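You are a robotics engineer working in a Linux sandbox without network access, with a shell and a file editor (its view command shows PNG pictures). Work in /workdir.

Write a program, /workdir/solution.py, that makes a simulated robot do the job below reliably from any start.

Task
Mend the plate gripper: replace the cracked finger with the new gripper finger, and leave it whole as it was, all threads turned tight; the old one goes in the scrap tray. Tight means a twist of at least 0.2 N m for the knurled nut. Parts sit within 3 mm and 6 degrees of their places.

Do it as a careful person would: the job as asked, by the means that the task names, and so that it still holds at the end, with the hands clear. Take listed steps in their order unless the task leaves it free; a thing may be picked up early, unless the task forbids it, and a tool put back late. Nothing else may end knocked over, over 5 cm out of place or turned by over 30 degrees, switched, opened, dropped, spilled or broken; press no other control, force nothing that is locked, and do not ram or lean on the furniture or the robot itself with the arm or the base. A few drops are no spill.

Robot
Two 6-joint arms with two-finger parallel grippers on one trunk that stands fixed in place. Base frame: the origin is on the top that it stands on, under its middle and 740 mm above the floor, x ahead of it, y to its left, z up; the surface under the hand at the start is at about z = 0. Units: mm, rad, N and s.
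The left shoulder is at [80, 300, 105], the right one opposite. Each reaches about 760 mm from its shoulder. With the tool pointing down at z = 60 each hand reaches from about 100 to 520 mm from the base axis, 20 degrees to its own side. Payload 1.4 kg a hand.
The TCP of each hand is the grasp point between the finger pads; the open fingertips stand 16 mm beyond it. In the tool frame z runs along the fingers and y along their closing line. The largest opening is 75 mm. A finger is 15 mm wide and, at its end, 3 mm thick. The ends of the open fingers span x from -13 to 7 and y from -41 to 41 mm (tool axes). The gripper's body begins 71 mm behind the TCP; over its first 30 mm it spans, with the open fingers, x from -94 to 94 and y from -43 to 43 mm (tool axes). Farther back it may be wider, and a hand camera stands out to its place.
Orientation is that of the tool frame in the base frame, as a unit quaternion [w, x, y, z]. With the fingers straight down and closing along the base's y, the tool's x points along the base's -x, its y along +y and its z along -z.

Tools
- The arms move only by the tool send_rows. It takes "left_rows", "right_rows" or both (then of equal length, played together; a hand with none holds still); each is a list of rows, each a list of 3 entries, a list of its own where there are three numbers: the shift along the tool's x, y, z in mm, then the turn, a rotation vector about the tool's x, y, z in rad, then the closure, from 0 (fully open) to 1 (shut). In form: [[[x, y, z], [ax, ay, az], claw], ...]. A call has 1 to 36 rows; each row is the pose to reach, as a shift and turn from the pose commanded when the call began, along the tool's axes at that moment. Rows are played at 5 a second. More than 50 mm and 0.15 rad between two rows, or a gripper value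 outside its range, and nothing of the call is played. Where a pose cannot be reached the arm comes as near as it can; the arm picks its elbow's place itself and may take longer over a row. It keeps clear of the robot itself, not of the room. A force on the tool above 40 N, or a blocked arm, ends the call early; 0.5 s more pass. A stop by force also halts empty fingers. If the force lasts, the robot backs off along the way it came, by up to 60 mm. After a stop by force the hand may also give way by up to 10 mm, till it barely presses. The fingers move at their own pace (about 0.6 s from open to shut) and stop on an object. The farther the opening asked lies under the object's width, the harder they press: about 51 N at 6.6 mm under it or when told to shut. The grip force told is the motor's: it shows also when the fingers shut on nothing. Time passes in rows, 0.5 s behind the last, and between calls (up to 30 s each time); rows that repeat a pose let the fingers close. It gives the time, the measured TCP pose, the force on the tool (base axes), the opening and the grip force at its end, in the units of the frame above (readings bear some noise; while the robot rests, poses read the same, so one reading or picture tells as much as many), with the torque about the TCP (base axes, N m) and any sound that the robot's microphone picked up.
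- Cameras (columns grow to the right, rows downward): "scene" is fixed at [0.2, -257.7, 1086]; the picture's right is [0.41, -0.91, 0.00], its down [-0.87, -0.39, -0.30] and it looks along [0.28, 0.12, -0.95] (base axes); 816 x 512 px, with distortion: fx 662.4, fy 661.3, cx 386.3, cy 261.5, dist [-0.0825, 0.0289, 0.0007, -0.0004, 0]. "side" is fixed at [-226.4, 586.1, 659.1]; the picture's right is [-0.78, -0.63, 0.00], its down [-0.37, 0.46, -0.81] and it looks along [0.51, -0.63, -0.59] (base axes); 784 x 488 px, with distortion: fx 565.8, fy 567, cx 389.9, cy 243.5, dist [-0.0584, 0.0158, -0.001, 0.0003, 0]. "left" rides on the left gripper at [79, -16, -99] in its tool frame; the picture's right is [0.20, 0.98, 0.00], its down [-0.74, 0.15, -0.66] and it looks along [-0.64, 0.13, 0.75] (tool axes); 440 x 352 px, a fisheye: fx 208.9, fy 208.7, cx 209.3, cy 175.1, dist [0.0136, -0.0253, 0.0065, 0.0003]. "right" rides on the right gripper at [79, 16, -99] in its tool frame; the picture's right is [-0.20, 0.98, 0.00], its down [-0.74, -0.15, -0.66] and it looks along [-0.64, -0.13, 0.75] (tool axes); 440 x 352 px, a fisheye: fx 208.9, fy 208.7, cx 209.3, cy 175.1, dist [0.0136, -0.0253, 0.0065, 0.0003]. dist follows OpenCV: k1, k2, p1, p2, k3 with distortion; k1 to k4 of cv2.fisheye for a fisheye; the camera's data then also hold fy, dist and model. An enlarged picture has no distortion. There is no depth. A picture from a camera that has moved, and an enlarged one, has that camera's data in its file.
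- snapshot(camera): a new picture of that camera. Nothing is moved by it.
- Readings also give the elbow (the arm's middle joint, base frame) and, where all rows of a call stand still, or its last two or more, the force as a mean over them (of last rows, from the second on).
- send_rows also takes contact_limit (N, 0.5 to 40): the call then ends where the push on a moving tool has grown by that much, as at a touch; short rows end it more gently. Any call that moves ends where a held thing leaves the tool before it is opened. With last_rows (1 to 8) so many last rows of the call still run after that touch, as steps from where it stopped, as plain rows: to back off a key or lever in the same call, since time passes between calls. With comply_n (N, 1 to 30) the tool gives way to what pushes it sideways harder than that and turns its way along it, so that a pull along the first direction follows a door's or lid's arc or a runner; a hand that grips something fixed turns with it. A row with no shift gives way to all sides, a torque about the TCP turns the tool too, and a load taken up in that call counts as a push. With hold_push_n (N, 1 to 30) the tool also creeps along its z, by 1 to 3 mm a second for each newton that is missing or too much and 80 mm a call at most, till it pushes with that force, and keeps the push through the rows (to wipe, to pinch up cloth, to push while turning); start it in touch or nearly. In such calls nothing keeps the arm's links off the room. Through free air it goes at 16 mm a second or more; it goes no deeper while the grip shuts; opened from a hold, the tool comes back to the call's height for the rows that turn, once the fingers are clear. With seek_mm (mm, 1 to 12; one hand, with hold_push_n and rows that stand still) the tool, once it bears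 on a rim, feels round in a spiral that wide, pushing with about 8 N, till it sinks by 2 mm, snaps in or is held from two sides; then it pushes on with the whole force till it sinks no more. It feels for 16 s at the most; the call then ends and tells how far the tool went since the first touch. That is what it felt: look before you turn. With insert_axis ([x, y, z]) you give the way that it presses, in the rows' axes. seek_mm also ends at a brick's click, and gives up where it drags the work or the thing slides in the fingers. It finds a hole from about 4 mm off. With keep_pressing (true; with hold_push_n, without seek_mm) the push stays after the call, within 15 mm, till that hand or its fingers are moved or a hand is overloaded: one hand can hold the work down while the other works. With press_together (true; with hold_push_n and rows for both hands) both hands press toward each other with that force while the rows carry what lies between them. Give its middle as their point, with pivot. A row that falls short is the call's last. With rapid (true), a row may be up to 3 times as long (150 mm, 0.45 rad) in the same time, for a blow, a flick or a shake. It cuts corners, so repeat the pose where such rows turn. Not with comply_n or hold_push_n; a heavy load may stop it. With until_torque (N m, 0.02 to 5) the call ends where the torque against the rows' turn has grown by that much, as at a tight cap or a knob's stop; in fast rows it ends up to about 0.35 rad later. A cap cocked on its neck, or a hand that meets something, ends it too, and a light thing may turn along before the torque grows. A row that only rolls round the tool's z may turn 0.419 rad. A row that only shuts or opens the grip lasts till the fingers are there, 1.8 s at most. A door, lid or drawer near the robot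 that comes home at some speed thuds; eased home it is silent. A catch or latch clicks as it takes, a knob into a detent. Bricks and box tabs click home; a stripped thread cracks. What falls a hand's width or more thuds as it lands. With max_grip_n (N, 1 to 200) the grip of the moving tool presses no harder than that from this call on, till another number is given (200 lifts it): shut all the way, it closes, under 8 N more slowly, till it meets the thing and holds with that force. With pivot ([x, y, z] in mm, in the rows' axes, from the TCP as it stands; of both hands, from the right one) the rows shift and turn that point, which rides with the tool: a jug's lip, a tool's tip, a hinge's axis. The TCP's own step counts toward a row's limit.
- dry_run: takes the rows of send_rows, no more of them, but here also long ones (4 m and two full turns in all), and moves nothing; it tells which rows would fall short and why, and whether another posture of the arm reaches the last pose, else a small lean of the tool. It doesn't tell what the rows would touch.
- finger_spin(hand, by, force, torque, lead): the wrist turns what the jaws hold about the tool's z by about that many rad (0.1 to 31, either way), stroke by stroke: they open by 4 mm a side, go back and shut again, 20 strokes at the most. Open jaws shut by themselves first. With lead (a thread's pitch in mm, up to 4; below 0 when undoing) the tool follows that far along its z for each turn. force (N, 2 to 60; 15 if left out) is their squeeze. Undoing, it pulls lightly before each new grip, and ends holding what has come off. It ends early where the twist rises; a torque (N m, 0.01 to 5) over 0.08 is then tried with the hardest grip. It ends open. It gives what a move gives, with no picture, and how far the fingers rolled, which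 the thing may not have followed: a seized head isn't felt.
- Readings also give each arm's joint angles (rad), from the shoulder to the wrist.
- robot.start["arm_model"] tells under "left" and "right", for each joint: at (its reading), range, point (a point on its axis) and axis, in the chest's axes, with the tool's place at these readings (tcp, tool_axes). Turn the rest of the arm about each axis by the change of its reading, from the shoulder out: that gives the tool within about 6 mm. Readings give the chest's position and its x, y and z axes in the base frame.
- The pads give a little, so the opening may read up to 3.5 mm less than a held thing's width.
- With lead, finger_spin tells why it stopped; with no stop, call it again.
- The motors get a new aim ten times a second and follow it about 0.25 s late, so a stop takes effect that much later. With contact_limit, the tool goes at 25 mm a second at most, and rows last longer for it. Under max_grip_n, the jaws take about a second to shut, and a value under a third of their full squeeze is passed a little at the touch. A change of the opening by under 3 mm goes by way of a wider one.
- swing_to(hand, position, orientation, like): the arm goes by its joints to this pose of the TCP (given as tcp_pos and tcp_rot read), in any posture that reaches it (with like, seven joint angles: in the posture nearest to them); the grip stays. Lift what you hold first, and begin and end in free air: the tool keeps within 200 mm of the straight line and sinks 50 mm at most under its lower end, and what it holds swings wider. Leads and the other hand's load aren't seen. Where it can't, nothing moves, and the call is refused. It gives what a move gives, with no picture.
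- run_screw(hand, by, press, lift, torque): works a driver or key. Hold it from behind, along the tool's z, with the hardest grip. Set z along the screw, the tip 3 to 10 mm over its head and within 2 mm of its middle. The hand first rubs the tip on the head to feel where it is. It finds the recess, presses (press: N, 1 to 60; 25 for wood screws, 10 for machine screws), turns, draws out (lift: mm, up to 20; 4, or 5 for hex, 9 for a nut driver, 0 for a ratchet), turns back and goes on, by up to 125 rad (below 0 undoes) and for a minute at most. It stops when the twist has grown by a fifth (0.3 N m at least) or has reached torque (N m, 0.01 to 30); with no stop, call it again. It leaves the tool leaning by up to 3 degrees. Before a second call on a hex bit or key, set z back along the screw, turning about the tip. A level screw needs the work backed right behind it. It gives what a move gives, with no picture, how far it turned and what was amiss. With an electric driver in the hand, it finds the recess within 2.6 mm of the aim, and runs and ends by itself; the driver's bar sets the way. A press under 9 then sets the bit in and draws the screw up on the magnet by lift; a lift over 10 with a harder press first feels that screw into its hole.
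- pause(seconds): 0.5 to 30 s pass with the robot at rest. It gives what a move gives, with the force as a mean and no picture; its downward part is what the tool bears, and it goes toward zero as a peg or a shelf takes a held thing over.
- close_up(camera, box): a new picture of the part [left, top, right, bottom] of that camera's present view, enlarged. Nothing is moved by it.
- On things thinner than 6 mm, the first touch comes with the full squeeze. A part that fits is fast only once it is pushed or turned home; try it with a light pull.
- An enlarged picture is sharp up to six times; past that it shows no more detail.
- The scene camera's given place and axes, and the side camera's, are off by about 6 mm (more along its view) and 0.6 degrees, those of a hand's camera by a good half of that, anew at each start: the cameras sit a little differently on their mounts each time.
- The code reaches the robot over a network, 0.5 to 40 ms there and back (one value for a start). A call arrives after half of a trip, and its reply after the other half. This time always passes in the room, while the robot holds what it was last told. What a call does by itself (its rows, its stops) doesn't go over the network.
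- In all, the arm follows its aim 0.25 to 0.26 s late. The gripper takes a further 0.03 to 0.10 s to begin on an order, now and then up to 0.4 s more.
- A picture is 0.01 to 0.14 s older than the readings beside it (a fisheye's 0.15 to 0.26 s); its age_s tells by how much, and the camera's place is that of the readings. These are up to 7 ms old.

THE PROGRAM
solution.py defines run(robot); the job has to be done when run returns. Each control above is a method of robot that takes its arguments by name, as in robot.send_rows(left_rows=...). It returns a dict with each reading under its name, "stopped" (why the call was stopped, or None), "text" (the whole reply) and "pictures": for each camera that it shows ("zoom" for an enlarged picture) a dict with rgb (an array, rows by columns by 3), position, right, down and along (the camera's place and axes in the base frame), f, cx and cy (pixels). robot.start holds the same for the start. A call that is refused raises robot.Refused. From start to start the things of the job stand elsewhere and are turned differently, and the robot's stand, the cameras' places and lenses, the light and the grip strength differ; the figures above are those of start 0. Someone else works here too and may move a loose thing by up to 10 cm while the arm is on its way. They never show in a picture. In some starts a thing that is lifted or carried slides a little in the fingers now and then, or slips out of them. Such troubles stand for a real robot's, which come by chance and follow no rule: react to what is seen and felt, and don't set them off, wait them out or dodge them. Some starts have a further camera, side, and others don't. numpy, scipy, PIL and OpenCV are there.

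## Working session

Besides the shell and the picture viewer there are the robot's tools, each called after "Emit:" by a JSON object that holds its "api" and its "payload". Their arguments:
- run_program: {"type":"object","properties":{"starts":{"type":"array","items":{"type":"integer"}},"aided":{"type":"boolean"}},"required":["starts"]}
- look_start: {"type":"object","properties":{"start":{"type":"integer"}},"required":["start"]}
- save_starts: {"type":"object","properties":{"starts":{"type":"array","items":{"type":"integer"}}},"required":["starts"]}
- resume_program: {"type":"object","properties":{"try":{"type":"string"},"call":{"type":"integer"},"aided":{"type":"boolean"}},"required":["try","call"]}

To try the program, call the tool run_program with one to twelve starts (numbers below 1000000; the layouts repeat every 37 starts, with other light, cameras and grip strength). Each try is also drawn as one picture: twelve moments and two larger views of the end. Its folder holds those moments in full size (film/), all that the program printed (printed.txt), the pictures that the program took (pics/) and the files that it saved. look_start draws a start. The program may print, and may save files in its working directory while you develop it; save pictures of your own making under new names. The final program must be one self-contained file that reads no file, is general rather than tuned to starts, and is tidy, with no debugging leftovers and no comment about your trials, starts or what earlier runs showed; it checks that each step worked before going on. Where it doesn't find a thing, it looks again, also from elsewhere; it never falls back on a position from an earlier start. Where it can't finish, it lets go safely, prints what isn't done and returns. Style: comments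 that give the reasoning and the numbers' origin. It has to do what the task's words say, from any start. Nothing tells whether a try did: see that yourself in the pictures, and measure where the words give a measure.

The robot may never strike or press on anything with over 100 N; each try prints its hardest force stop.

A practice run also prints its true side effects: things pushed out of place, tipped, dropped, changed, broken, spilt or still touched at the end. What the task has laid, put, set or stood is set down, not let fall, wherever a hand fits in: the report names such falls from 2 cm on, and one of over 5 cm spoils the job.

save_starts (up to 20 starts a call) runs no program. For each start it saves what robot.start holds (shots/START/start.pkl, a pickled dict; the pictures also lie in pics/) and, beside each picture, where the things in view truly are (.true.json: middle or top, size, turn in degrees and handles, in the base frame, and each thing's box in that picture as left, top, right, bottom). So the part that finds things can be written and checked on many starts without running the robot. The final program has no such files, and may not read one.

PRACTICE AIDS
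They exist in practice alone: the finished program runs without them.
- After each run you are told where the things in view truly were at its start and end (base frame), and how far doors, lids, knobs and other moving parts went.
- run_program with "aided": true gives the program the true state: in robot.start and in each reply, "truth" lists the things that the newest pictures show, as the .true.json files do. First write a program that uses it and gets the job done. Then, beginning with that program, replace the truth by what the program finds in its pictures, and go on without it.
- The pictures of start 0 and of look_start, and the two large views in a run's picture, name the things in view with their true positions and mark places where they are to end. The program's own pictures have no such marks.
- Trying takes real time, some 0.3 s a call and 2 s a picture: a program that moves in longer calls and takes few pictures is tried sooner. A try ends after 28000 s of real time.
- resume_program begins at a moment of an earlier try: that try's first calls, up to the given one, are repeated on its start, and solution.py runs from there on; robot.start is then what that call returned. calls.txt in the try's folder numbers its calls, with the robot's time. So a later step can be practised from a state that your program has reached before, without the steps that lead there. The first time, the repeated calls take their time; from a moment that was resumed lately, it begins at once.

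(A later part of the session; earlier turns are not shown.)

```bash
cd /workdir && cat src/d_arm.py; tail -32 runs/048_start1010/calls.txt | tr '\n' ';'
```

```text
# ---------------------------------------------------------------- an arm

# How far each joint stays behind its aim on account of friction, going up and going down (rad).
# These are means over long free moves; each arm refines them as it goes.
FRICTION = np.array([[0.006, 0.020, 0.013, 0.014, 0.016, 0.014],
                     [-0.006, -0.021, -0.021, -0.014, -0.015, -0.013]])
JOINTS = [0, 1, 3, 4, 5, 6]  # the third of the seven readings is no joint on this arm
LEVER = np.array([1, 1, 1, 150, 150, 150])  # weighs a turn as the shift that it makes 150 mm away
ROW = np.array([42, 0.135])  # a row may be 50 mm and 0.15 rad long
PAD_GIVE = 3.5  # the opening may read so much less than what is held


class Arm:
    """Moves one hand to true poses, although its joints rub and its readings are off.

    Friction: every joint is aimed beyond its goal by as much as it stays behind.
    Readings: the true pose is that of the joints plus an offset each, on a base that is
    shifted a little. A Kalman filter learns these twelve numbers from the hand's camera.
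    """

    def __init__(self, robot, side):
        self.robot, self.side = robot, side
        model, chest = robot.start["arm_model"][side], np.array(robot.start["chest position"])
        self.zero = np.array(model["at"])[JOINTS]
        self.points = np.array(model["point"])[JOINTS] + chest
        self.axes = unit(np.array(model["axis"])[JOINTS])
        self.zero_tool = pose(model["tcp"] + chest, Rotation.from_matrix(np.array(model["tool_axes"]).T).as_matrix())
        self.base = self.points[0] * [1, 1, 0]
        # Room at the stops for the friction's lead; the elbow is straight at 0.24 and is kept bent.
        self.low, self.high = np.array(model["range"])[JOINTS].T + [[0.035], [-0.035]]
        self.low[2] = 0.55
        self.friction = FRICTION.copy()
        self.error = np.zeros(12)
        self.doubt = np.diag(np.r_[[0.04] * 6, 12, 12, 2, 0.005, 0.005, 0.015] ** 2)
        self.claw, self.load, self.calibrated = 0.0, None, False
        self.read(robot.start)
        self.aim = None  # the joint angles of the commanded pose
        self.lens = View(robot.start["pictures"][side])
        self.eye = inv(self.read_tool) @ self.lens.pose  # the camera's pose in tool axes
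        self.body = Shape(body_solids(self.eye[:3, 3]), 12).points
        self.jaw = Shape(jaw_solids(0)[:2], 5).points

    # -- kinematics

    def links(self, q):
        """The tool's pose at joint angles q, with a point on each joint's axis and the axes."""
        T, points, axes = np.eye(4), [], []
        for point, axis, angle in zip(self.points, self.axes, q - self.zero):
            points.append(apply(T, point))
            axes.append(T[:3, :3] @ axis)
            R = cv2.Rodrigues(axis * angle)[0]
            T = T @ pose(point - R @ point, R)
        return T @ self.zero_tool, np.array(points), np.array(axes)

    def jacobian(self, q):
        T, points, axes = self.links(q)
        return np.c_[np.cross(axes, T[:3, 3] - points), axes].T

    def tool(self, q=None):
        """The true pose of the tool, at the present readings or at q."""
        return nudge(self.error[6:]) @ self.links((self.q if q is None else q) + self.error[:6])[0]

    def camera(self):
        return self.tool() @ self.eye

    def height(self):
        return self.tool()[2, 3]

    def bearing(self, point):
        return np.arctan2(point[1] - self.base[1], point[0] - self.base[0])

    def distance(self, point):
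        return norm((point - self.base)[:2])

    def solids(self):
        """A rough hull of the arm as it stands, to tell what it hides."""
        T, points, _ = self.links(self.q)
        cube = box(-35, 35, -35, 35, -35, 35)
        hand = body_solids(self.eye[:3, 3]) + jaw_solids(self.opening)
        return [(np.vstack([a + cube, b + cube]), WHITE) for a, b in zip(points[1:], points[2:])] + [
            (apply(T, corners), colours) for corners, colours in hand]

    def hull(self, opening):
        """Points on the edges of the hand, in tool axes."""
        jaw = self.jaw + [0, opening / 2, 0]
        return np.vstack([jaw, jaw * [1, -1, 1], self.body])

    def joints(self, T, near=None, lean=False):
        """Readings at which the tool truly has pose T, or None where there are none.
        With lean, the tool may tilt by up to half a radian where the reach needs it."""
        if near is None:  # the first joint sets the bearing, and the last one takes it out of the yaw
            bearing = self.bearing(T[:3, 3])
            near = np.r_[bearing, self.zero[1:5], wrapped(bearing - heading(T) + np.pi)]
        goal = inv(nudge(self.error[6:])) @ T
        weight = np.array([1, 1, 1, 10, 10, 150]) if lean else LEVER

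        def off(q):
            return gap(goal, self.links(q + self.error[:6])[0])

        def slope(q):
            J = self.jacobian(q + self.error[:6])
            J[3:] -= np.cross(off(q)[3:], J[3:], axis=0) / 2  # turns don't simply add while some tilt is left
            return weight[:, None] * J

        fit = least_squares(lambda q: weight * off(q), np.clip(near, self.low + 1e-6, self.high - 1e-6), slope,
                            bounds=(self.low, self.high), xtol=1e-4, ftol=1e-3, max_nfev=40)
        return fit.x if norm(fit.fun) < (5 if lean else 0.3) else None

    def between(self, a, b, step):
        """Joint angles from a to b, in steps that move the hand by about that many mm."""
        n = int(norm(LEVER * (self.jacobian((a + b) / 2) @ (b - a))) / step) + 1
        return [a + (b - a) * (i + 1) / n for i in range(n)]

    def read(self, reply):
        """Takes in a reply. The joints read to 0.1 degree only; the tool's pose refines them."""
        side = self.side
        self.read_tool = pose(reply[side + "_tcp_pos"],
                              Rotation.from_quat(np.roll(reply[side + "_tcp_rot"], -1)).as_matrix())
        q = np.array(reply[side + "_joint angles"])[JOINTS]
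        weight = 1 / np.array([0.12] * 3 + [0.001] * 3)
        A = np.vstack([weight[:, None] * self.jacobian(q), np.eye(6) / 0.0006])
        b = np.r_[weight * gap(self.links(q)[0], self.read_tool), np.zeros(6)]
        self.q = q + np.linalg.lstsq(A, b, rcond=None)[0]
        self.opening = reply[side + "_gripper_width"]
        self.torque = np.array(reply[side + "_torque"]) @ self.read_tool[:3, 2]  # about the tool's z
        self.pressing = reply[side + "_contact_force"][2] > 11  # downward; in free air friction shows as up to 7 N

    def learn(self, tool, noise):
        """Takes in a true pose of the tool that was seen, with its covariance (base axes)."""
        # The gears have about 0.2 degree of play, so a part of each offset is new every time.
        self.doubt[:6, :6] += np.eye(6) * 0.003 ** 2
        now = self.tool()
        H = np.c_[self.jacobian(self.q + self.error[:6]), np.eye(6)]
        H[:3, 9:] = np.cross(np.eye(3), now[:3, 3]).T
        gain = self.doubt @ H.T @ inv(H @ self.doubt @ H.T + noise)
        self.error += gain @ gap(now, tool)
        self.doubt -= gain @ H @ self.doubt

    # -- motion

    def anchor(self):
        """Rows count from the commanded pose, which no reading tells: this sets it to the present one."""
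        self.aim = np.clip(self.q, self.low, self.high)
        T = self.links(self.aim)[0]
        with suppress(self.robot.Refused):  # close to the robot's body; the stop there has set it nearly so
            self.read(self.robot.swing_to(hand=self.side, position=T[:3, 3].tolist(),
                                          orientation=np.roll(Rotation.from_matrix(T[:3, :3]).as_quat(), 1).tolist()))

    def send(self, aims, hold=1, **options):
        """Plays a list of joint aims as rows; gives the reason where they were stopped."""
        if self.aim is None:
            self.anchor()
        longest = ROW * (3 if options.get("rapid") else 1)
        poses, last = [], self.aim
        for aim in aims:
            step = gap(self.links(last)[0], self.links(aim)[0])
            n = int(max([norm(step[:3]), norm(step[3:])] / longest)) + 1
            poses += [last + (aim - last) * (i + 1) / n for i in range(n)]
            last = aim
        poses += [last] * hold
        stopped = None
        while poses and not stopped:
            part, poses = poses[:36], poses[36:]
            back = inv(self.links(self.aim)[0])
            steps = [twist(back @ self.links(q)[0]) for q in part]
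            rows = [[s[:3].tolist(), s[3:].tolist(), self.claw] for s in steps]
            reply = self.robot.send_rows(**{self.side + "_rows": rows}, **options)
            self.read(reply)
            self.aim = part[-1]
            stopped = reply["stopped"] or ("out of reach" if "out of reach" in reply["text"] else None)
        if stopped:
            self.anchor()
        if self.load and self.opening < self.held_width - PAD_GIVE:
            thing = self.load
            thing.T, thing.holder, self.load = thing.where(), None, None
            raise Lost(thing)
        return stopped

    def follow(self, path, hold=1, **options):
        """Goes through joint angles, each joint aimed ahead by its friction in the way that it goes."""
        aims, last, self.way = [], self.q, np.zeros(6)
        for q in path:
            moving = np.abs(q - last) > 0.0004
            self.way = np.where(moving, np.sign(q - last), self.way)
            lead = np.select([self.way > 0, self.way < 0], self.friction, self.friction.mean(0))
            if not aims:  # take up the friction first, so that all joints set off together
                aims.append(last + lead)
            aims.append(q + lead)
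            last = np.where(moving, q, last)
        return self.send(aims, hold, **options)

    def through(self, poses, lean=False):
        """Joint angles for poses that follow on from the present one."""
        path = [self.q]
        for T in poses:
            q = self.joints(T, path[-1], lean)
            path.append(self.joints(T, path[-1], True) if q is None else q)
            if path[-1] is None:
                raise Trouble("a place is out of the %s arm's reach" % self.side)
        return path[1:]

    def go(self, goal, speed=60, hold=1):
        """Goes along the straight line to a pose, at that many mm a second."""
        start = self.tool()
        step = gap(start, goal)
        n = int(max(norm(step[:3]) / (speed * 0.2), norm(step[3:]) / 0.11)) + 1
        return self.follow(self.through([moved(start, step * (i + 1) / n) for i in range(n)]), hold)

    def settle(self, goal, tolerance=0.5, tries=4):
        """Brings the tool to rest on a pose nearby, unless it presses on something."""
        target = self.through([goal])
        for _ in range(tries):
            off = gap(self.tool(), goal)
            if self.pressing or norm(off[:3]) < tolerance and norm(off[3:]) < 0.015 * tolerance:
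                break
            before = self.q
            if self.follow(target):
                break
            for j in np.flatnonzero(self.way):
                row, lag = int(self.way[j] < 0), self.aim[j] - self.q[j]
                if (self.q - before)[j] * self.way[j] > 0.001 or abs(lag) > abs(self.friction[row, j]):
                    self.friction[row, j] += 0.8 * (lag - self.friction[row, j])
            self.friction = np.clip(self.friction / FRICTION, 0.4, 1.6) * FRICTION

    def rock(self, angle):
        """Rolls the wrist to and fro, and keeps pressing as it does."""
        self.send([self.aim + [0, 0, 0, 0, 0, roll * angle] for roll in (0.5, 1, 1, 0.3, -0.3, -1, -1, -0.5, 0)])

    def relax(self):
        """Stops pushing, so that the hand stays where it is when it lets go."""
        self.send([self.q], 0)

    def grip(self, opening):
        """Sets the jaws, with the arm at rest."""
        self.claw = float(np.clip(1 - opening / 75, 0, 1))
        self.send([], 3)
614 1074.4 s send_rows;615 1075.7 s send_rows;616 1077.3 s send_rows;617 1078.3 s pause;618 1078.4 s close_up;619 1078.5 s snapshot;620 1088.4 s send_rows;621 1093.6 s send_rows;622 1094.9 s send_rows;623 1100.0 s send_rows;624 1101.0 s pause;625 1101.1 s snapshot;626 1102.3 s pause;627 1102.3 s close_up;628 1102.4 s snapshot;629 1104.6 s send_rows;630 1105.7 s pause;631 1105.7 s snapshot;632 1107.3 s send_rows;633 1108.7 s send_rows;634 1109.8 s send_rows;635 1111.4 s send_rows;636 1112.5 s send_rows;637 1113.3 s send_rows;638 1114.6 s send_rows;639 1116.2 s send_rows;640 1118.0 s send_rows;641 1123.3 s send_rows;642 1123.3 s close_up;643 1123.7 s close_up;644 1124.0 s close_up;645 1124.3 s close_up;
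```

```bash
cd /workdir && cat > solution.py <<'EOF'
import numpy as np
from scipy.spatial.transform import Rotation
def show(tag,r):
    out=[tag]
    for s in ('left','right'):
        R=Rotation.from_quat(np.roll(r[s+'_tcp_rot'],-1)).as_matrix()
        if r[s+'_gripper_width']<40: out+= [s,'q6 %.3f'%r[s+'_joint angles'][6],'M %.2f'%(np.array(r[s+'_torque'])@R[:,2]),'F',r[s+'_contact_force'],'w',r[s+'_gripper_width'],'grip',r[s+'_grip_force']]
    print(*out,[(t['centre'],t['yaw']) for t in r.get('truth',[]) if t['name']=='knurled nut'])
def run(robot):
    r=robot.start; show('start',r)
    side=min(('left','right'),key=lambda s:r[s+'_gripper_width'])
    def roll(a,n=2): return robot.send_rows(**{side+'_rows':[[[0,0,0],[0,0,a],1]]*n})
    show('pause',robot.pause(seconds=0.5))
    for k in range(4):
        show('back',roll(-0.05)); show('again',roll(0.05))
    show('on',roll(0.03))
    for k in range(3):
        show('back',roll(-0.03)); show('again',roll(0.03))
EOF
```

```text
(no output)
```

Emit:
{"api": "resume_program", "payload": {"try": "048_start1010", "call": 635, "aided": true}}

```text
start 1010: the program ran to its end; ended at 1130 s after 16 calls; force stops 0; side effects: pg clamp0 is still touched; pg nut0 is still touched; picture: runs/050_start1010/film.png
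truly, at the start (base frame, mm): gripper finger middle [207.0, 108.0, 42.0], turned 90.0 degrees; finger clamp middle [257.0, 108.0, 52.0], turned -90.0 degrees; gripper finger middle [114.0, -94.0, 23.0], turned -94.0 degrees; finger clamp middle [257.0, -8.0, 52.0], turned -90.0 degrees; knurled nut middle [268.0, 108.0, 65.0], turned -90.0 degrees; knurled nut middle [268.0, -8.0, 65.0], turned -90.0 degrees; cracked finger middle [207.0, -8.0, 42.0], turned -90.0 degrees; scrap top [265.0, 225.0, 4.0], turned -92.0 degrees; leaflet middle [532.0, -112.0, 133.0], turned -103.0 degrees; scrap tray middle [265.0, 225.0, 15.0], turned -92.0 degrees; spares rest middle [116.0, -95.0, 9.0], turned -94.0 degrees
truly, at the end (base frame, mm): gripper finger middle [207.0, 108.0, 42.0], turned 90.0 degrees; finger clamp middle [257.0, 108.0, 52.0], turned -90.0 degrees; gripper finger middle [217.0, -38.0, 15.0], turned -103.0 degrees; finger clamp middle [329.0, -84.0, 5.0], turned -84.0 degrees; knurled nut middle [268.0, 108.0, 65.0], turned -112.0 degrees; knurled nut middle [269.0, -104.0, 9.0], turned 61.0 degrees; cracked finger middle [262.0, 223.0, 10.0], turned -91.0 degrees; scrap top [264.0, 218.0, 4.0], turned -92.0 degrees; scrap tray middle [264.0, 218.0, 15.0], turned -92.0 degrees; spares rest middle [116.0, -95.0, 9.0], turned -94.0 degrees; leaflet middle [532.0, -112.0, 133.0], turned -103.0 degrees
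start left q6 1.318 M -0.40 F [-6.8, 2.1, -0.8] w 26.1 grip 51.9 [([268.0, 108.0, 65.0], -110.0), ([269.0, -104.0, 9.0], 61.0)]
pause left q6 1.311 M -0.36 F [-6.7, 2.0, -0.2] w 26.1 grip 51.6 [([268.0, 108.0, 65.0], -110.0), ([269.0, -104.0, 9.0], 61.0)]
back left q6 1.311 M 0.03 F [-5.2, 3.0, 0.4] w 26.1 grip 52.2 [([268.0, 108.0, 65.0], -110.0), ([269.0, -104.0, 9.0], 61.0)]
again left q6 1.306 M -0.27 F [-5.4, 2.7, 0.2] w 26.1 grip 51.9 [([268.0, 108.0, 65.0], -111.0), ([269.0, -104.0, 9.0], 61.0)]
back left q6 1.307 M 0.06 F [-1.6, 2.8, -0.6] w 26.1 grip 52.2 [([268.0, 108.0, 65.0], -111.0), ([269.0, -104.0, 9.0], 61.0)]
again left q6 1.302 M -0.28 F [-5.6, 3.4, 0.8] w 26.1 grip 51.9 [([268.0, 108.0, 65.0], -111.0), ([269.0, -104.0, 9.0], 61.0)]
back left q6 1.306 M 0.04 F [-3.1, 2.6, -0.4] w 26.1 grip 51.8 [([268.0, 108.0, 65.0], -111.0), ([269.0, -104.0, 9.0], 61.0)]
again left q6 1.300 M -0.25 F [-6.1, 2.1, -0.4] w 26.1 grip 52.2 [([268.0, 108.0, 65.0], -111.0), ([269.0, -104.0, 9.0], 61.0)]
back left q6 1.304 M 0.03 F [-1.9, 2.5, 0.2] w 26.1 grip 51.2 [([268.0, 108.0, 65.0], -111.0), ([269.0, -104.0, 9.0], 61.0)]
again left q6 1.299 M -0.23 F [-5.1, 2.5, -0.7] w 26.1 grip 52.4 [([268.0, 108.0, 65.0], -111.0), ([269.0, -104.0, 9.0], 61.0)]
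on left q6 1.290 M -0.39 F [-6.6, 2.8, -0.3] w 26.1 grip 51.7 [([268.0, 108.0, 65.0], -111.0), ([269.0, -104.0, 9.0], 61.0)]
back left q6 1.288 M -0.12 F [-5.8, 3.4, -0.3] w 26.1 grip 52.0 [([268.0, 108.0, 65.0], -112.0), ([269.0, -104.0, 9.0], 61.0)]
again left q6 1.283 M -0.37 F [-7.4, 4.3, 0.3] w 26.1 grip 52.0 [([268.0, 108.0, 65.0], -112.0), ([269.0, -104.0, 9.0], 61.0)]
back left q6 1.281 M -0.12 F [-3.9, 2.5, 1.0] w 26.1 grip 52.5 [([268.0, 108.0, 65.0], -112.0), ([269.0, -104.0, 9.0], 61.0)]
again left q6 1.278 M -0.27 F [-6.9, 3.8, -0.3] w 26.1 grip 51.8 [([268.0, 108.0, 65.0], -112.0), ([269.0, -104.0, 9.0], 61.0)]
back left q6 1.278 M -0.13 F [-4.4, 3.9, 0.4] w 26.1 grip 52.0 [([268.0, 108.0, 65.0], -112.0), ([269.0, -104.0, 9.0], 61.0)]
again left q6 1.274 M -0.28 F [-7.2, 3.3, -0.9] w 26.1 grip 51.8 [([268.0, 108.0, 65.0], -112.0), ([269.0, -104.0, 9.0], 61.0)]
```

```bash
cd /workdir && cp w/clean_048.py solution.py && cat src/e_eyes.py
```

```text
# ---------------------------------------------------------------- looking

def spots(view, camera, colour, size):
    """The pixels round which a patch of that colour, about size mm wide, is likeliest.
    Light and glare change how far a colour lies from the table's, but hardly in which direction."""
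    uv = view.pixels(apply(inv(camera), TABLE_GRID))
    columns, rows = uv[view.shows(uv)].astype(int).T
    way = tone(colour, 0.75) - tone(TABLE, 0.75)  # brightness counts less than hue
    seen = (tone(view.rgb, 0.75) - tone(np.median(view.rgb[rows, columns], axis=0), 0.75)) / norm(way)
    along = seen @ unit(way)
    like = np.maximum(np.minimum(along, 1) - norm(seen - along[..., None] * unit(way), axis=-1), 0)
    return peaks(like, size * view.f / camera[2, 3])


def peaks(picture, size):
    soft = cv2.GaussianBlur(picture, (0, 0), max(0.8, size / 3), borderType=cv2.BORDER_CONSTANT)
    width = 2 * int(max(size / 2, 4)) + 1
    rows, columns = np.nonzero((soft >= cv2.dilate(soft, np.ones((width, width)))) & (soft > 0.03))
    return np.c_[columns, rows][np.argsort(-soft[rows, columns])]


def on_level(view, camera, uv, height):
    """Where the ray of a pixel meets a level plane; camera is the camera's true pose."""
    ray = camera[:3, :3] @ view.rays(uv)[0]
    return camera[:3, 3] + ray * (height - camera[2, 3]) / min(ray[2], -1e-3)


def convincing(fit, thing, share):
    """Does a fit have the thing's colours, that share of its outline, and more than a scrap of it in sight?"""
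    return fit.hued and fit.share > share and fit.count > len(thing.shape.points) / 12


# The part of the table that the arms can work on.
TABLE_GRID = np.array([[x, y, 0] for x in range(80, 561, 20) for y in range(-480, 481, 20)], float)
CHANGE = 0.08   # in log colour; the scene's grain makes less than that
JAW_ROOM = 18   # 9 mm a side allow for the arm's errors away from the plate gripper
TIGHT_ROOM = 8  # will do for a part that the hand's camera has just measured


class Thing:
    """A shape with its pose in the base frame, or in the tool's while a hand holds it.
    margin is the room to leave for what is not known of its place."""

    def __init__(self, name, solids, spacing, margin=0.0, glossy=False):
        self.name, self.solids, self.shape, self.margin = name, solids, Shape(solids, spacing, glossy), margin
        self.T, self.holder = None, None

    def where(self):
        return self.T if self.holder is None else self.holder.tool() @ self.T

    def centre(self):
        return apply(self.where(), self.shape.middle)


class Part(Thing):
    """A thing that belongs at pose seat on the plate gripper. It can lie on the table with any of the rolls
    about its x axis, the right way up first. It is held at one of the points holds, with the TCP at one of the
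    heights above that, and with one of the yaws; the best of each come first."""

    def __init__(self, name, solids, colour, seat, rolls, holds, heights, yaws):
        super().__init__(name, solids, 2.0, glossy=True)
        self.colour, self.seat, self.holds, self.heights, self.yaws = colour, seat, holds, heights, yaws
        self.stances = [self.lying(roll) for roll in rolls]
        self.first_place = None  # where its middle was in the first picture of the whole bench
        self.misses = 0          # how often in a row a hand has failed to pick it up
        self.unscrewed = 0.0     # of a nut: how far above its seat it is, by the count of its turns

    def lying(self, roll):
        """Its pose with that roll, on the ground, about the origin."""
        rolled = apply(nudge([0, 0, 0, roll, 0, 0]), self.shape.corners)
        return nudge(np.r_[-(rolled.max(0) + rolled.min(0))[:2] / 2, -rolled[:, 2].min(), roll, 0, 0])

    def stance(self):
        """The stance nearest to its present pose."""
        return max(self.stances, key=lambda stance: stance[2, :3] @ self.where()[2, :3])

    def grips(self):
        """The tool's poses on it, in groups that are equally good; after a miss another hold comes first.
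        A leaning tool reaches farther out and nearer to the arm's base. A part that lies aslant may be
        taken upright all the same, and rolls straight in the jaws."""
        square, actual = roll_of(self.stance()), roll_of(self.where())
        aslant = abs(wrapped(actual - square))
        rolls = [square] if aslant < 0.1 else [actual] if aslant < 0.35 else [square, actual]
        return [[nudge([*hold, -roll, 0, 0]) @ downward((0, 0, height), yaw, lean) for yaw in yaws]
                for hold in np.roll(self.holds, -self.misses, 0) for yaws in self.yaws
                for lean in (0, 0.25, -0.25, 0.5, -0.5) for height in self.heights for roll in rolls]

    def width(self, grip):
        """What the jaws, which are 15 mm wide, hold at that grip."""
        points = apply(inv(grip), self.shape.points)
        return np.ptp(points[np.abs(points[:, 0]) < 7.5, 1])


class Bench:
    """What is known of the things on the table, and the ways of finding out more."""

    def __init__(self, robot):
        self.robot = robot
        self.arms = [Arm(robot, "right"), Arm(robot, "left")]
        self.unit = Thing("plate gripper", unit_solids(), 3.0)
        self.rest = Thing("spares rest", rest_solids(), 3.0, 1)
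        self.tray = Thing("scrap tray", tray_solids(), 4.0, 2)
        self.leaflet = Thing("leaflet", leaflet_solids(), 10.0, 15)
        self.fixtures = Thing("robot", robot_solids(), 50.0, 10)
        self.fixtures.T = np.eye(4)
        # The jaws' tips are 14 mm beyond the TCP: they stay 4.5 mm above the nut's underside and 2 mm
        # above the clamp's. A finger is best held at its centre of mass, and deep in the jaws where there
        # is room below it.
        quarter, ends = np.pi / 2, (0, np.pi)
        self.nut, self.other_nut = [
            Part(name, nut_solids(), KNOB[0], flat(0, y, NUT_SEAT), (0, quarter, np.pi), [(0, 0, 9)], [NUT_GRIP - 9],
                 [np.arange(12) * np.pi / 6]) for name, y in (("knurled nut", 0), ("other knurled nut", SPAN))]
        self.clamp = Part("clamp", clamp_solids(), RED[0], flat(0, 0, CLAMP_SEAT), (0, quarter),
                          [(PIN / 2, 0, CLAMP_THICK / 2)], [11.3], [ends, (quarter, -quarter)])
        holds = [(x, y, FINGER_THICK / 2) for x, y in ((-57.5, -2), (-70, -2), (-48, -2), (-88, -1.5), (HEAD, 0))]
        self.old, self.new = [
            Part(name, finger_solids(body, pad), body[0], flat(0, 0, FINGER_SEAT), (0, quarter, -quarter, np.pi),
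                 holds, [3, 10.8], [ends])
            for name, body, pad in (("cracked finger", STEEL, BROWN), ("new finger", WHITE, BLUE))]
        self.parts = [self.nut, self.clamp, self.old, self.new]
        self.things = [self.unit, self.other_nut, self.fixtures, self.leaflet, self.tray, self.rest] + self.parts
        self.missing = set()  # the things that were not where they were thought to be
        self.scene = View(robot.start["pictures"]["scene"])
        self.overhead = self.scene.pose  # the scene camera's true pose
        self.first_scene = self.scene    # what later pictures are compared with

    def seat(self, part):
        return self.unit.T @ part.seat

    def on_stud(self, T):
        return norm((T - self.unit.T)[:2, 3]) < 5 and FINGER_SEAT - 5 < T[2, 3] < STUD_TOP + 5

    def seated(self, part, height=0.0):
        """Is it on its stud and its pin, and down to that height? The nut is round, so its yaw doesn't count."""
        off = twist(inv(raised(self.seat(part), height)) @ part.where())
        return norm(off[:2]) < 2.5 and off[2] < 2 and (tilt(part.where()) if part is self.nut else norm(off[3:])) < 0.07

    def standing(self, besides=None):
        return [t for t in self.things if t.T is not None and not t.holder and t is not besides]

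    def around(self, camera, subject, arm=None):
        """What may hide the subject or lie behind it, in the axes of an arm's camera or the scene's."""
        back = inv(camera)
        others = [(t.shape, back @ t.where()) for t in self.things
                  if t.T is not None and t not in (subject, self.fixtures)]
        if arm:
            return others + [(Shape(jaw_solids(arm.opening) + PALM, 500), inv(arm.eye))]
        return others + [(Shape(a.solids(), 500), back) for a in self.arms]

    def picture(self, camera):
        return View(self.robot.snapshot(camera=camera)["pictures"][camera])

    def enlarged(self, points, arm=None, grain=0.67):
        """An enlarged picture of some points, given in the axes of an arm's camera or the scene's, with
        pixels grain mm wide. Finer ones would only show what the solids leave out, such as the nut's knurls."""
        lens = arm.lens if arm else self.scene
        size, uv = np.array(lens.rgb.shape[1::-1]), lens.pixels(points)
        low = np.clip(uv.min(0) - 20, 0, size - 70)
        box = np.r_[low, np.clip(uv.max(0) + 20, low + 70, size)].astype(int).tolist()
        picture = self.robot.close_up(camera=arm.side if arm else "scene", box=box)["pictures"]["zoom"]
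        return View(picture, points[:, 2].mean() / grain)

    # -- with the scene camera

    def hunt(self, thing, shape, point, stances, reach):
        """The best fit of a shape within reach mm of a point, at any yaw. A stance is its pose about that point."""
        back = inv(self.overhead)
        radius = norm(apply(stances[0], shape.corners)[:, :2], axis=1).max()
        view = self.enlarged(apply(back, point + lathe(0, 0, (radius + reach / 2, 0))))
        n = int(np.pi * radius * view.f / (4.5 * norm(apply(back, point)))) + 1  # its ends are within 4.5 px of a guess
        guesses = [back @ flat(*point, 2 * np.pi * k / n) @ stance for stance in stances for k in range(n)]
        # The camera's given place is off by about 8 mm and 0.01 rad until the plate gripper has been seen.
        spread = [20, 20, 8, 0.01, 0.01, 0.2] if thing is self.unit else [20, 20, 2, 0.01, 0.01, 0.2]
        return best_fit(view, shape, guesses, back @ pose(point), reach, spread,
                        self.around(self.overhead, thing), self.overhead[2, :3])

    def search(self, thing, colour, size, mark, reach, shape=None):
        """Finds a thing that stands on the table by a patch of colour, size mm wide, at its point mark."""
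        view = self.picture("scene")
        parts = [part.shape for part in self.parts]  # they may lie on it
        others = [other for other in self.around(self.overhead, thing) if other[0] not in parts]
        best, tried = None, 0
        for uv in spots(view, self.overhead, colour, size):
            point = on_level(view, self.overhead, uv, mark[2])
            patch = view.rays(uv + lattice(2, 1) * size / 5 * view.f / self.overhead[2, 3])
            hidden = np.isfinite(cast(others, patch, self.overhead[2, :3])[0]).mean()
            if hidden > 0.75 or norm((TABLE_GRID - point)[:, :2], axis=1).min() > 150:
                continue
            fit, tried = self.hunt(thing, shape or thing.shape, point, [pose(-np.array(mark))], reach), tried + 1
            # The thing itself shows over half of its outline, and anything else under a third or only a scrap.
            if fit and fit.share > 0.42 and fit.count > 50 and (best is None or fit.worth > best.worth):
                best = fit
            if tried == 10 or best and best.share > 0.6:
                break
        if best:
            thing.T = self.rested(thing, self.overhead @ best.T)
            if thing is self.unit:
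                self.overhead = thing.T @ inv(best.T)
        return best is not None

    def find_unit(self):
        whole = self.unit.solids + [(apply(part.seat, corners), colours) for part in (
            self.old, self.clamp, self.nut, self.other_nut) for corners, colours in part.solids]
        return self.search(self.unit, YELLOW[0], 80, (72, SPAN / 2, 62), 30, Shape(whole, 10))

    def find_leaflet(self):
        return self.search(self.leaflet, PAPER, 250, (-20, 0, 135), 150)

    def find_tray(self):
        return self.search(self.tray, RED[0], 110, (0, 0, 15), 40)

    def find_rest(self):
        return self.search(self.rest, WHITE[0], 60, (0, 0, 5), 45)

    def find_spare(self):
        """The new finger belongs on the rest's rails; if it isn't there, the bench round it is searched."""
        if not self.find_rest():
            return False
        self.new.first_place = self.rest.T[:3, 3] + [0, 0, REST_TOP]
        fit = self.hunt(self.new, self.new.shape, self.new.first_place, self.new.stances[:1], 10)
        if fit and fit.share > 0.4:
            self.new.T = self.overhead @ fit.T
            return True
        return self.find_part(self.new, raised(self.rest.T, REST_TOP) @ self.new.stances[0])

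    def rested(self, part, T, may_roll=True):
        """Where a part comes to lie that is let down at pose T: its middle sinks as low as it can."""
        if part not in self.parts:
            return flat(*T[:2, 3], 0, heading(T))
        if self.on_stud(T) and T[2, 2] > 0.9:
            return T
        middle, points = apply(T, part.shape.middle), apply(T, part.shape.points)
        aside, level = points[:, :2] - middle[:2], turn([0, 0, heading(T)])
        # Seen from far above, and 2 mm within its outline, lest it is hung on something that it lies next to.
        above = pose((*middle[:2], 1e4))
        rays = unit(np.c_[aside - 2 * unit(aside), np.full(len(points), -1e4)])
        under = [(t.shape, inv(above) @ t.T) for t in self.standing(part) if t is not self.fixtures]
        ground = np.maximum(1e4 + cast(under, rays, np.array([0, 0, 1]))[0] * rays[:, 2], 0)
        lifts = np.c_[np.ones(len(points)), aside @ level[:2, :2]]  # of each point, by a rise and by two slopes
        rise, along, across = linprog([1, 0, 0], -lifts, points[:, 2] - ground,
                                      bounds=[(None, None), (-0.6, 0.6), (-0.6 * may_roll, 0.6 * may_roll)]).x
        return pose(middle + [0, 0, rise], turn(level @ np.arctan([across, -along, 0]))) @ pose(-middle) @ T

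    def tumbled(self, part, T):
        """The ways in which a part may lie along the line of pose T, also leaning on something next to it."""
        x, y, _ = apply(T, part.shape.middle)
        leans = (0, 0.5, -0.5) if self.room(apply(T, part.shape.points), part) < 10 else (0,)
        return [self.rested(part, flat(x, y, 0, heading(T) + yaw) @ part.lying(roll_of(stance) + lean), lean == 0)
                for yaw in (0, np.pi) for stance in part.stances for lean in leans]

    def confirm(self, thing, guesses, slant=0.02):
        """The best fit of a thing in the scene's picture, within 12 mm of one of some poses."""
        back = inv(self.overhead)
        frame = back @ flat(*apply(guesses[0], thing.shape.middle), heading(guesses[0]))
        view = self.enlarged(np.vstack([apply(back @ T, thing.shape.corners) for T in guesses]))
        fit = best_fit(view, thing.shape, [back @ T for T in guesses], frame, 12, [8, 8, 2, slant, slant / 2, 0.1],
                       self.around(self.overhead, thing), self.overhead[2, :3], most=10)
        return fit if fit and convincing(fit, thing, 0.5) else None

    def mistaken(self, part, fit, change):
        """Does a fit show something else: a known part, or what has been there from the start?"""
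        middle = apply(fit.T, part.shape.middle)
        known = [other.centre() for other in self.standing(part) if other in self.parts] + [self.other_nut.centre()]
        uv = self.scene.pixels(apply(fit.T, np.vstack(part.shape.cores))).astype(np.float32)
        same = np.median(cv2.remap(change, uv[:, :1], uv[:, 1:], cv2.INTER_LINEAR)) < CHANGE
        return (norm(np.cross(apply(inv(self.overhead), known), unit(middle)), axis=1).min() < 7
                or same and norm(apply(self.overhead, middle) - part.first_place) > 60)

    def clues(self, part, near, view, change):
        """Points where the scene has changed or shows a part's colour, the nearest to a point first."""
        size = np.ptp(part.shape.corners[:, 0]) / 2
        uv = np.vstack([peaks(np.minimum(change, 0.5) - CHANGE, size * view.f / self.overhead[2, 3]),
                        spots(view, self.overhead, part.colour, size)])
        points, origin = [near], self.overhead[:3, 3]
        if len(uv):
            depth = cast(self.around(self.overhead, part), view.rays(uv), self.overhead[2, :3])[0]
            rays = view.rays(uv) @ self.overhead[:3, :3].T
            seen = origin + rays * np.minimum(depth, -origin[2] / rays[:, 2])[:, None]
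            for point in sorted(seen[seen[:, 2] < 80], key=lambda point: norm(point - near)):
                if norm((np.array(points) - point)[:, :2], axis=1).min() > size / 2:
                    points.append(point)
        return points[:12]

    def find_part(self, part, last):
        """Finds a part that was last at that pose: it may have fallen or been moved."""
        seated = norm((last - self.unit.T)[:2, 3]) < 30 and self.confirm(part, [self.seat(part)])
        found = [(seated.worth, seated)] if seated else []
        view = self.picture("scene")
        change = norm(tone(view.rgb, 0) - tone(self.first_scene.rgb, 0), axis=-1)
        for point in self.clues(part, apply(last, part.shape.middle), view, change):
            if any(fit.share > 0.75 for _, fit in found):
                break
            level = self.rested(part, flat(*point, heading(last)) @ part.stances[0])
            point = np.r_[point[:2], apply(level, part.shape.middle)[2] - part.shape.middle[2]]
            fit = self.hunt(part, part.shape, point, part.stances, 10 + np.ptp(part.shape.corners[:, 0]) / 4)
            if not fit or fit.share < 0.3:
                continue
            if convincing(fit, part, 0.75) and not self.mistaken(part, fit, change):
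                found.append((0.6 * fit.worth, fit))
            # How it can lie depends on where it is, which each round tells better; so each is trusted more.
            for slant, trust in ((0.15, 0.75), (0.04, 0.95)):
                closer = self.confirm(part, self.tumbled(part, self.overhead @ fit.T), slant)
                if closer and not self.mistaken(part, closer, change):
                    fit = closer
                    found.append((trust * fit.worth, fit))
        if found:
            part.T = self.overhead @ max(found, key=lambda entry: entry[0])[1].T
            # The clamp's two ends look alike; it has hardly turned by more than a quarter.
            if part is self.clamp and part.T[2, 2] > 0.8 and part.T[:3, 0] @ last[:3, 0] < 0:
                part.T = part.T @ flat(PIN, 0, 0, np.pi)
        return bool(found)

    # -- with a hand's camera

    def calibrate_eye(self, arm):
        """Finds the hand camera's place on its mount from the outline of the open jaws."""
        given = inv(arm.eye)
        view = self.enlarged(apply(given, [[0, -45, -25], [0, 45, -25], [-30, 0, 0], [30, 0, 20]]), arm, 0.5)
        jaws, palm = Shape(jaw_solids(75), 2), [(Shape(PALM, 500), given)]
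        # It is off by about 2 mm across its view and 5 mm along it, which is 4 % of the jaws' distance.
        guess = slide(Outline(view, jaws, given, palm, -given[:3, 2]), given, 0.08, scales=np.arange(0.85, 1.16, 0.03))
        fit = Fit([view], jaws, guess, given, [2.5, 2.5, 6] + [0.006] * 3, np.eye(4), palm, -given[:3, 2])
        if fit.share > 0.75:  # one jaw alone would give a half
            arm.eye = inv(fit.T)
        return fit.share > 0.75

    def locate(self, arm, close_views):
        """Corrects the arm's pose by the plate gripper, which is screwed down and level."""
        camera = arm.camera()
        prior = inv(camera) @ self.unit.T
        others, up = self.around(camera, self.unit, arm), prior[:3, 2]
        if len(Outline(arm.lens, self.unit.shape, prior, others, up).points) < 200:
            return False
        view = self.picture(arm.side)
        outline = Outline(view, self.unit.shape, prior, others, up)
        # An arm's readings are up to 6 degrees off at first, and under 2 once it has seen the unit.
        searches = [(0.04,)] * arm.calibrated + [(0.16, (-0.08, 0, 0.08), (0.93, 1, 1.07))]
        for search in searches:
            fit = Fit([view] + close_views, self.unit.shape, slide(outline, prior, *search), prior,
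                      [20] * 3 + [0.1] * 3, prior, others, up)
            if fit.share > 0.55:
                tool = self.unit.T @ inv(fit.T) @ inv(arm.eye)
                G = adjoint(pose(-tool[:3, 3]) @ self.unit.T)
                arm.learn(tool, G @ inv(fit.info + np.eye(6) * 1e-3) @ G.T + np.diag([0.1] * 3 + [0.001] * 3) ** 2)
                return True
        return False

    def measure(self, arm, thing, view):
        """Fits a thing to the hand's picture, near where it is thought to lie or to be held."""
        camera = arm.camera()
        T, prior = inv(camera) @ thing.where(), None
        # The picture tells little of a small part's distance, so what is known besides has to fix that.
        if thing.holder:  # it may have slid a little along the pads or pivoted between them
            frame, prior = inv(arm.eye) @ nudge([0, 0, 0, np.pi / 2, 0, 0]), inv(arm.eye) @ thing.held
            spread = [3, 1, 1, 0.03, 0.03, 0.03] if thing is self.nut else [3, 1.5, 1.5, 0.04, 0.04, 0.15]
        elif self.on_stud(thing.T):
            frame, prior, spread = T, T, [0.6, 0.6, 4, 0.03, 0.03, 0.05]
        else:
            frame, spread = inv(camera) @ pose(thing.centre()), [8, 8, 1, 0.02, 0.02, 0.15]
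        step = 3 / norm(np.ptp(thing.shape.corners, axis=0) / 2)  # moves its ends by 3 mm
        turns = [0] if thing is self.nut else range(-4, 5)
        guesses = [frame @ flat(0, 0, 0, k * step) @ inv(frame) @ T for k in turns]
        others, up = self.around(camera, thing, arm), camera[2, :3]
        fit = best_fit(view, thing.shape, guesses, frame, 12, spread, others, up, prior)
        if thing in self.parts and not (fit and fit.share > (0.45 if thing is self.nut else 0.8)):
            # It may have slid or tumbled farther. That is believed where it fits the picture much better.
            free = best_fit(view, thing.shape, guesses, frame, 12, [10] * 3 + [0.2] * 3, others, up)
            if free and free.hued and (not fit or free.share > fit.share + 0.12 and free.count > fit.count):
                fit, thing.held = free, arm.eye @ free.T
        # Half of a finger fits its own mirror image. The nut's knurls and the tray's rim spoil some of their edges.
        if not (fit and fit.hued and fit.share > (0.45 if thing in (self.nut, self.tray) else 0.57)):
            return False
        thing.T = (arm.eye if thing.holder else camera) @ fit.T
        return True

    def look(self, arm, thing=None):
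        """Sets an arm, and a thing, right by the hand's camera; tells whether that or else the unit was seen."""
        arm.read(self.robot.pause(seconds=0.5))  # the arm creeps on by up to 2 mm after a move
        if not thing:
            return self.locate(arm, [])
        view = self.enlarged(apply(inv(arm.camera()) @ thing.where(), thing.shape.corners), arm, 0.5 + thing.margin / 3)
        self.locate(arm, [view])
        return self.measure(arm, thing, view)
```

```bash
cd /workdir && cat src/f_plan.py
```

```text
# ---------------------------------------------------------------- getting about

HOVER = 30  # a hand looks from this far above its work: the jaws' tips then clear a part by 10 mm or more
FLOAT = 10  # a deep grip's tips touch the ground 6 mm before the part does
# What a plan leaves unused of each joint's range, for corrections by the camera (rad).
SPARE_RANGE = np.array([0.05, 0.05, 0.1, 0.02, 0.05, 0.15])


class Planner(Bench):
    """Chooses grips, places and routes that keep the hand clear of everything."""

    def room(self, points, besides=None):
        """How far some points keep from the things that stand about, up to 50 mm; the table doesn't count."""
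        return min(t.shape.room(apply(inv(t.T), points), 50 + t.margin) - t.margin for t in self.standing(besides))

    def clear(self, arm, tool, opening, part):
        """Can the hand be there, on that part, with its joints and its jaws free?"""
        outward = unit((tool[:3, 3] - arm.base)[:2]) @ tool[:2, 2]
        # A quick test first: upright, the tool reaches 450 mm from the arm's base; leaning, 350 mm a rad more.
        if (tool[2, 2] > -0.2 or arm.distance(tool[:3, 3]) > 460 + 400 * outward
                or abs(wrapped(arm.bearing(tool[:3, 3]) - heading(tool) + np.pi)) > 2.2):
            return False
        q, points = arm.joints(tool), apply(tool, arm.hull(opening))
        return (q is not None and (np.minimum(q - arm.low, arm.high - q) > SPARE_RANGE).all()
                and min(points[:, 2].min(), self.room(points, part)) > 1)

    def serves(self, arm, part, grip, T, jaw_room=JAW_ROOM):
        """Can that arm hold the part so at pose T, lift it straight off, and get away from the tall things?"""
        opening = part.width(grip) + jaw_room
        # The jaws' tips may touch what the part lies on, and a hand may have seen it a little below the table.
        least = 2.5 - min(apply(T, part.shape.corners)[:, 2].min(), 0)
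        return (all(self.clear(arm, raised(T @ grip, height), opening, part) for height in (least, self.lift_off(T)))
                and self.room(apply(raised(T @ grip, 100), arm.hull(opening)), part) > jaw_room)

    def on_table(self, part):
        return not part.holder and self.room(apply(part.T, part.shape.points), part) > 10 and part.centre()[2] < 16

    def lift_off(self, T):
        """How far a part at pose T has to rise to be free of the stud or the ground."""
        return STUD_TOP + 5 - T[2, 3] if self.on_stud(T) else 15

    def free_places(self, part, near):
        """Poses on the bare table, with 35 mm all round for the jaws. Those near a point come first, unless
        they are within 250 mm of an arm's base or of the post, or over 390 mm out: a hand is cramped there."""
        reach = np.min([norm(TABLE_GRID - arm.base, axis=1) for arm in self.arms], axis=0)
        cramped = np.max([0 * reach, 250 - reach, 250 - norm(TABLE_GRID, axis=1), reach - 390], axis=0)
        for point in TABLE_GRID[np.argsort(norm((TABLE_GRID - near)[:, :2], axis=1) + 10 * cramped)]:
            if self.room(point[None] + [0, 0, 3], part) > 45:
                for yaw in np.array([0, 1, -1, 2, -2, 3, -3, 4, -4, 5, -5, 6]) * np.pi / 6:
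                    T = flat(*point, heading(part.where()) + yaw) @ part.stance()
                    if self.room(apply(T, part.shape.points), part) > 35:
                        yield T

    def options(self, part):
        """All ways of holding a part: the best grips first, each with the nearer arm first."""
        arms = sorted(self.arms, key=lambda arm: arm.distance(self.unit.T[:3, 3]))
        return [(arm, grip) for group in part.grips() for arm in arms for grip in group]

    def plan(self, part, goals, float_by):
        """An arm, a grip and the pose to take the part to: a goal, or else a place on the table from
        which another grip or the other arm gets it there. The jaws may let go float_by above a goal."""
        def reaching(options, T, height=0, jaw_room=JAW_ROOM):
            return ((arm, grip) for arm, grip in options if self.serves(arm, part, grip, raised(T, height), jaw_room))

        if not goals:
            raise Trouble("there is no room for the %s" % part.name)
        options, givers = self.options(part), []
        for jaw_room in (JAW_ROOM, TIGHT_ROOM):
            for giver in [(part.holder, inv(part.T))] if part.holder else reaching(options, part.T, 0, jaw_room):
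                givers.append(giver)
                for goal in goals:
                    if any(reaching([giver], goal, float_by)):
                        return giver + (goal, True)
            if givers:
                break
        else:
            raise Trouble("no hand gets at the %s" % part.name)
        takers = [option for option in options if any(any(reaching([option], goal, float_by)) for goal in goals[:12])]
        between = (part.centre() + apply(goals[0], part.shape.middle)) / 2
        for place in islice(self.free_places(part, between), 1500) if takers else ():
            giver = next(reaching(givers[:12], place, FLOAT), None)
            if giver and any(reaching(takers[:12], place)):
                return giver + (place, False)
        raise Trouble("no way was found to carry the %s" % part.name)

    def route(self, arm, goal, need=14):
        """Joint angles of the lowest free way to a pose: up, across and down, and where something tall is in
        the way, round it at a fixed distance from the arm's base. Friction lets a fast hand stray by some
        8 mm, for which it needs room; twice as much if the arm has not seen the unit yet."""
        points = arm.hull(arm.opening)
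        if arm.load:
            points = np.vstack([points, apply(arm.load.T, arm.load.shape.points[::3])])
        need = min(need * (2 - arm.calibrated), self.room(apply(raised(arm.tool(), 190 - arm.height()), points)) - 3)

        def drawn_in(T, radius):
            return pose(unit((T[:3, 3] - arm.base) * [1, 1, 0]) * (radius - arm.distance(T[:3, 3]))) @ T

        def free(q):
            placed = apply(arm.tool(q), points)
            return min(placed[:, 2].min(), self.room(placed)) > need

        start, last = arm.tool(), arm.joints(goal)
        last = arm.joints(goal, lean=True) if last is None else last
        for radius in (None, 220, 320) if last is not None else ():
            for height in np.arange(min(start[2, 3], goal[2, 3]), 190, 10):
                ends = [raised(T, max(height - T[2, 3], 0)) for T in (start, goal)]
                poses = [ends[0]] + [drawn_in(T, radius) for T in ends if radius] + [ends[1]]
                corners = [arm.joints(T, arm.q if k < len(poses) / 2 else last, True) for k, T in enumerate(poses)]
                if all(q is not None and free(q) for q in corners) and all(
                        free(q) for a, b in zip(corners, corners[1:]) for q in arm.between(a, b, 20)):
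                    return corners + [last]
        return None

    def travel(self, arm, goal):
        corners, step = self.route(arm, goal), 24 if arm.load else 36
        if corners is None:  # a narrow way is taken slowly
            corners, step = self.route(arm, goal, 3), 12
        if corners is None:
            raise Trouble("the %s hand has no free way" % arm.side)
        # The arm follows 0.25 s late: it is given a row more at each corner, so as not to cut it.
        if arm.follow([q for a, b in zip([arm.q] + corners, corners) for q in arm.between(a, b, step) + [b]]):
            raise Lost()

    def park(self, arm, bearings=(1.4, 1.0, 0.6, 0.3, 0)):
        """Swings an arm out to its own side as far as it can, where it hides little and leaves the other one room."""
        for bearing in np.sign(arm.base[1]) * np.array(bearings):
            goal = flat(*arm.base, bearing) @ downward((220, 0, 130))
            if norm(gap(arm.tool(), goal)[:3]) < 30:
                return
            if self.route(arm, goal):
                return self.travel(arm, goal)

    def use(self, arm):
        """Makes way for an arm. The first time, it finds out how its camera and its joints are off."""
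        for other in self.arms:
            if other is not arm:
                self.park(other)
        bearing = arm.bearing(self.unit.T[:3, 3])
        reach = np.clip(arm.distance(self.unit.T[:3, 3]) - 30, 220, 330)
        eye_known = arm.calibrated
        for aside, back in ((0, 0), (0.25, 30), (-0.25, 30), (0, 70)):
            if arm.calibrated:
                return
            eye_known = eye_known or self.calibrate_eye(arm)
            self.travel(arm, flat(*arm.base, bearing + aside) @ downward((reach - back, 0, 135), -2 * aside))
            arm.calibrated = eye_known and self.look(arm)
        if not arm.calibrated:
            raise Trouble("the %s hand's camera doesn't find the plate gripper" % arm.side)

    def survey(self):
        """Finds everything with the scene camera, the arms first drawn in and then swung aside."""
        for arm in self.arms:
            arm.go(flat(*arm.base, arm.bearing(arm.tool()[:3, 3])) @ downward((220, 0, 135)), 150)
        self.find_unit()
        # The leaflet is tall and may stand beside an arm, which must not swing outward before that is known.
        with suppress(Trouble):
            self.look_for(self.leaflet, self.find_leaflet, [(), (-0.5,), (-0.9,)])
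        for arm in self.arms:
            self.park(arm)
        if self.unit.T is None:
            self.look_for(self.unit, self.find_unit)
        for part in (self.nut, self.other_nut, self.clamp, self.old):
            part.T = self.seat(part)
        if self.leaflet.T is None:
            self.find_leaflet()
        self.look_for(self.tray, self.find_tray)
        self.look_for(self.new, self.find_spare)
        self.first_scene = self.picture("scene")
        for part in self.parts:
            part.first_place = part.centre()

    def look_for(self, thing, find, parkings=((), (2.0, 0.6), (0.3, 1.0))):
        """Tries to find a thing, and again with the arms elsewhere, as they may hide it or shade it."""
        for bearings in parkings:
            for arm in self.arms:
                self.park(arm, bearings)
            if find():
                return
        raise Trouble("the %s was not found" % thing.name)

    def review(self):
        """With the arms out of the way, finds the missing things again, and whatever else has moved."""
        last = {thing: thing.T for thing in self.things}
        for part in self.parts:
            if part in self.missing:
                part.T = self.rested(part, part.T)
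        for arm in self.arms:
            if arm.height() < 110:
                arm.go(raised(arm.tool(), 30), 40)
            self.park(arm)
        finders = {self.leaflet: self.find_leaflet, self.tray: self.find_tray, self.rest: self.find_rest}
        finders.update({part: partial(self.find_part, part, last[part]) for part in self.parts})
        for thing in filter(finders.get, self.standing()):
            if thing in self.missing:
                self.look_for(thing, finders[thing])
                self.missing.remove(thing)
            elif not self.on_stud(thing.T):
                fit = self.confirm(thing, [self.rested(thing, thing.T), thing.T])
                if fit:
                    thing.T = self.overhead @ fit.T
                else:  # it may just be hidden; a hand looks again before it touches it
                    finders[thing]()
        self.missing.clear()
```

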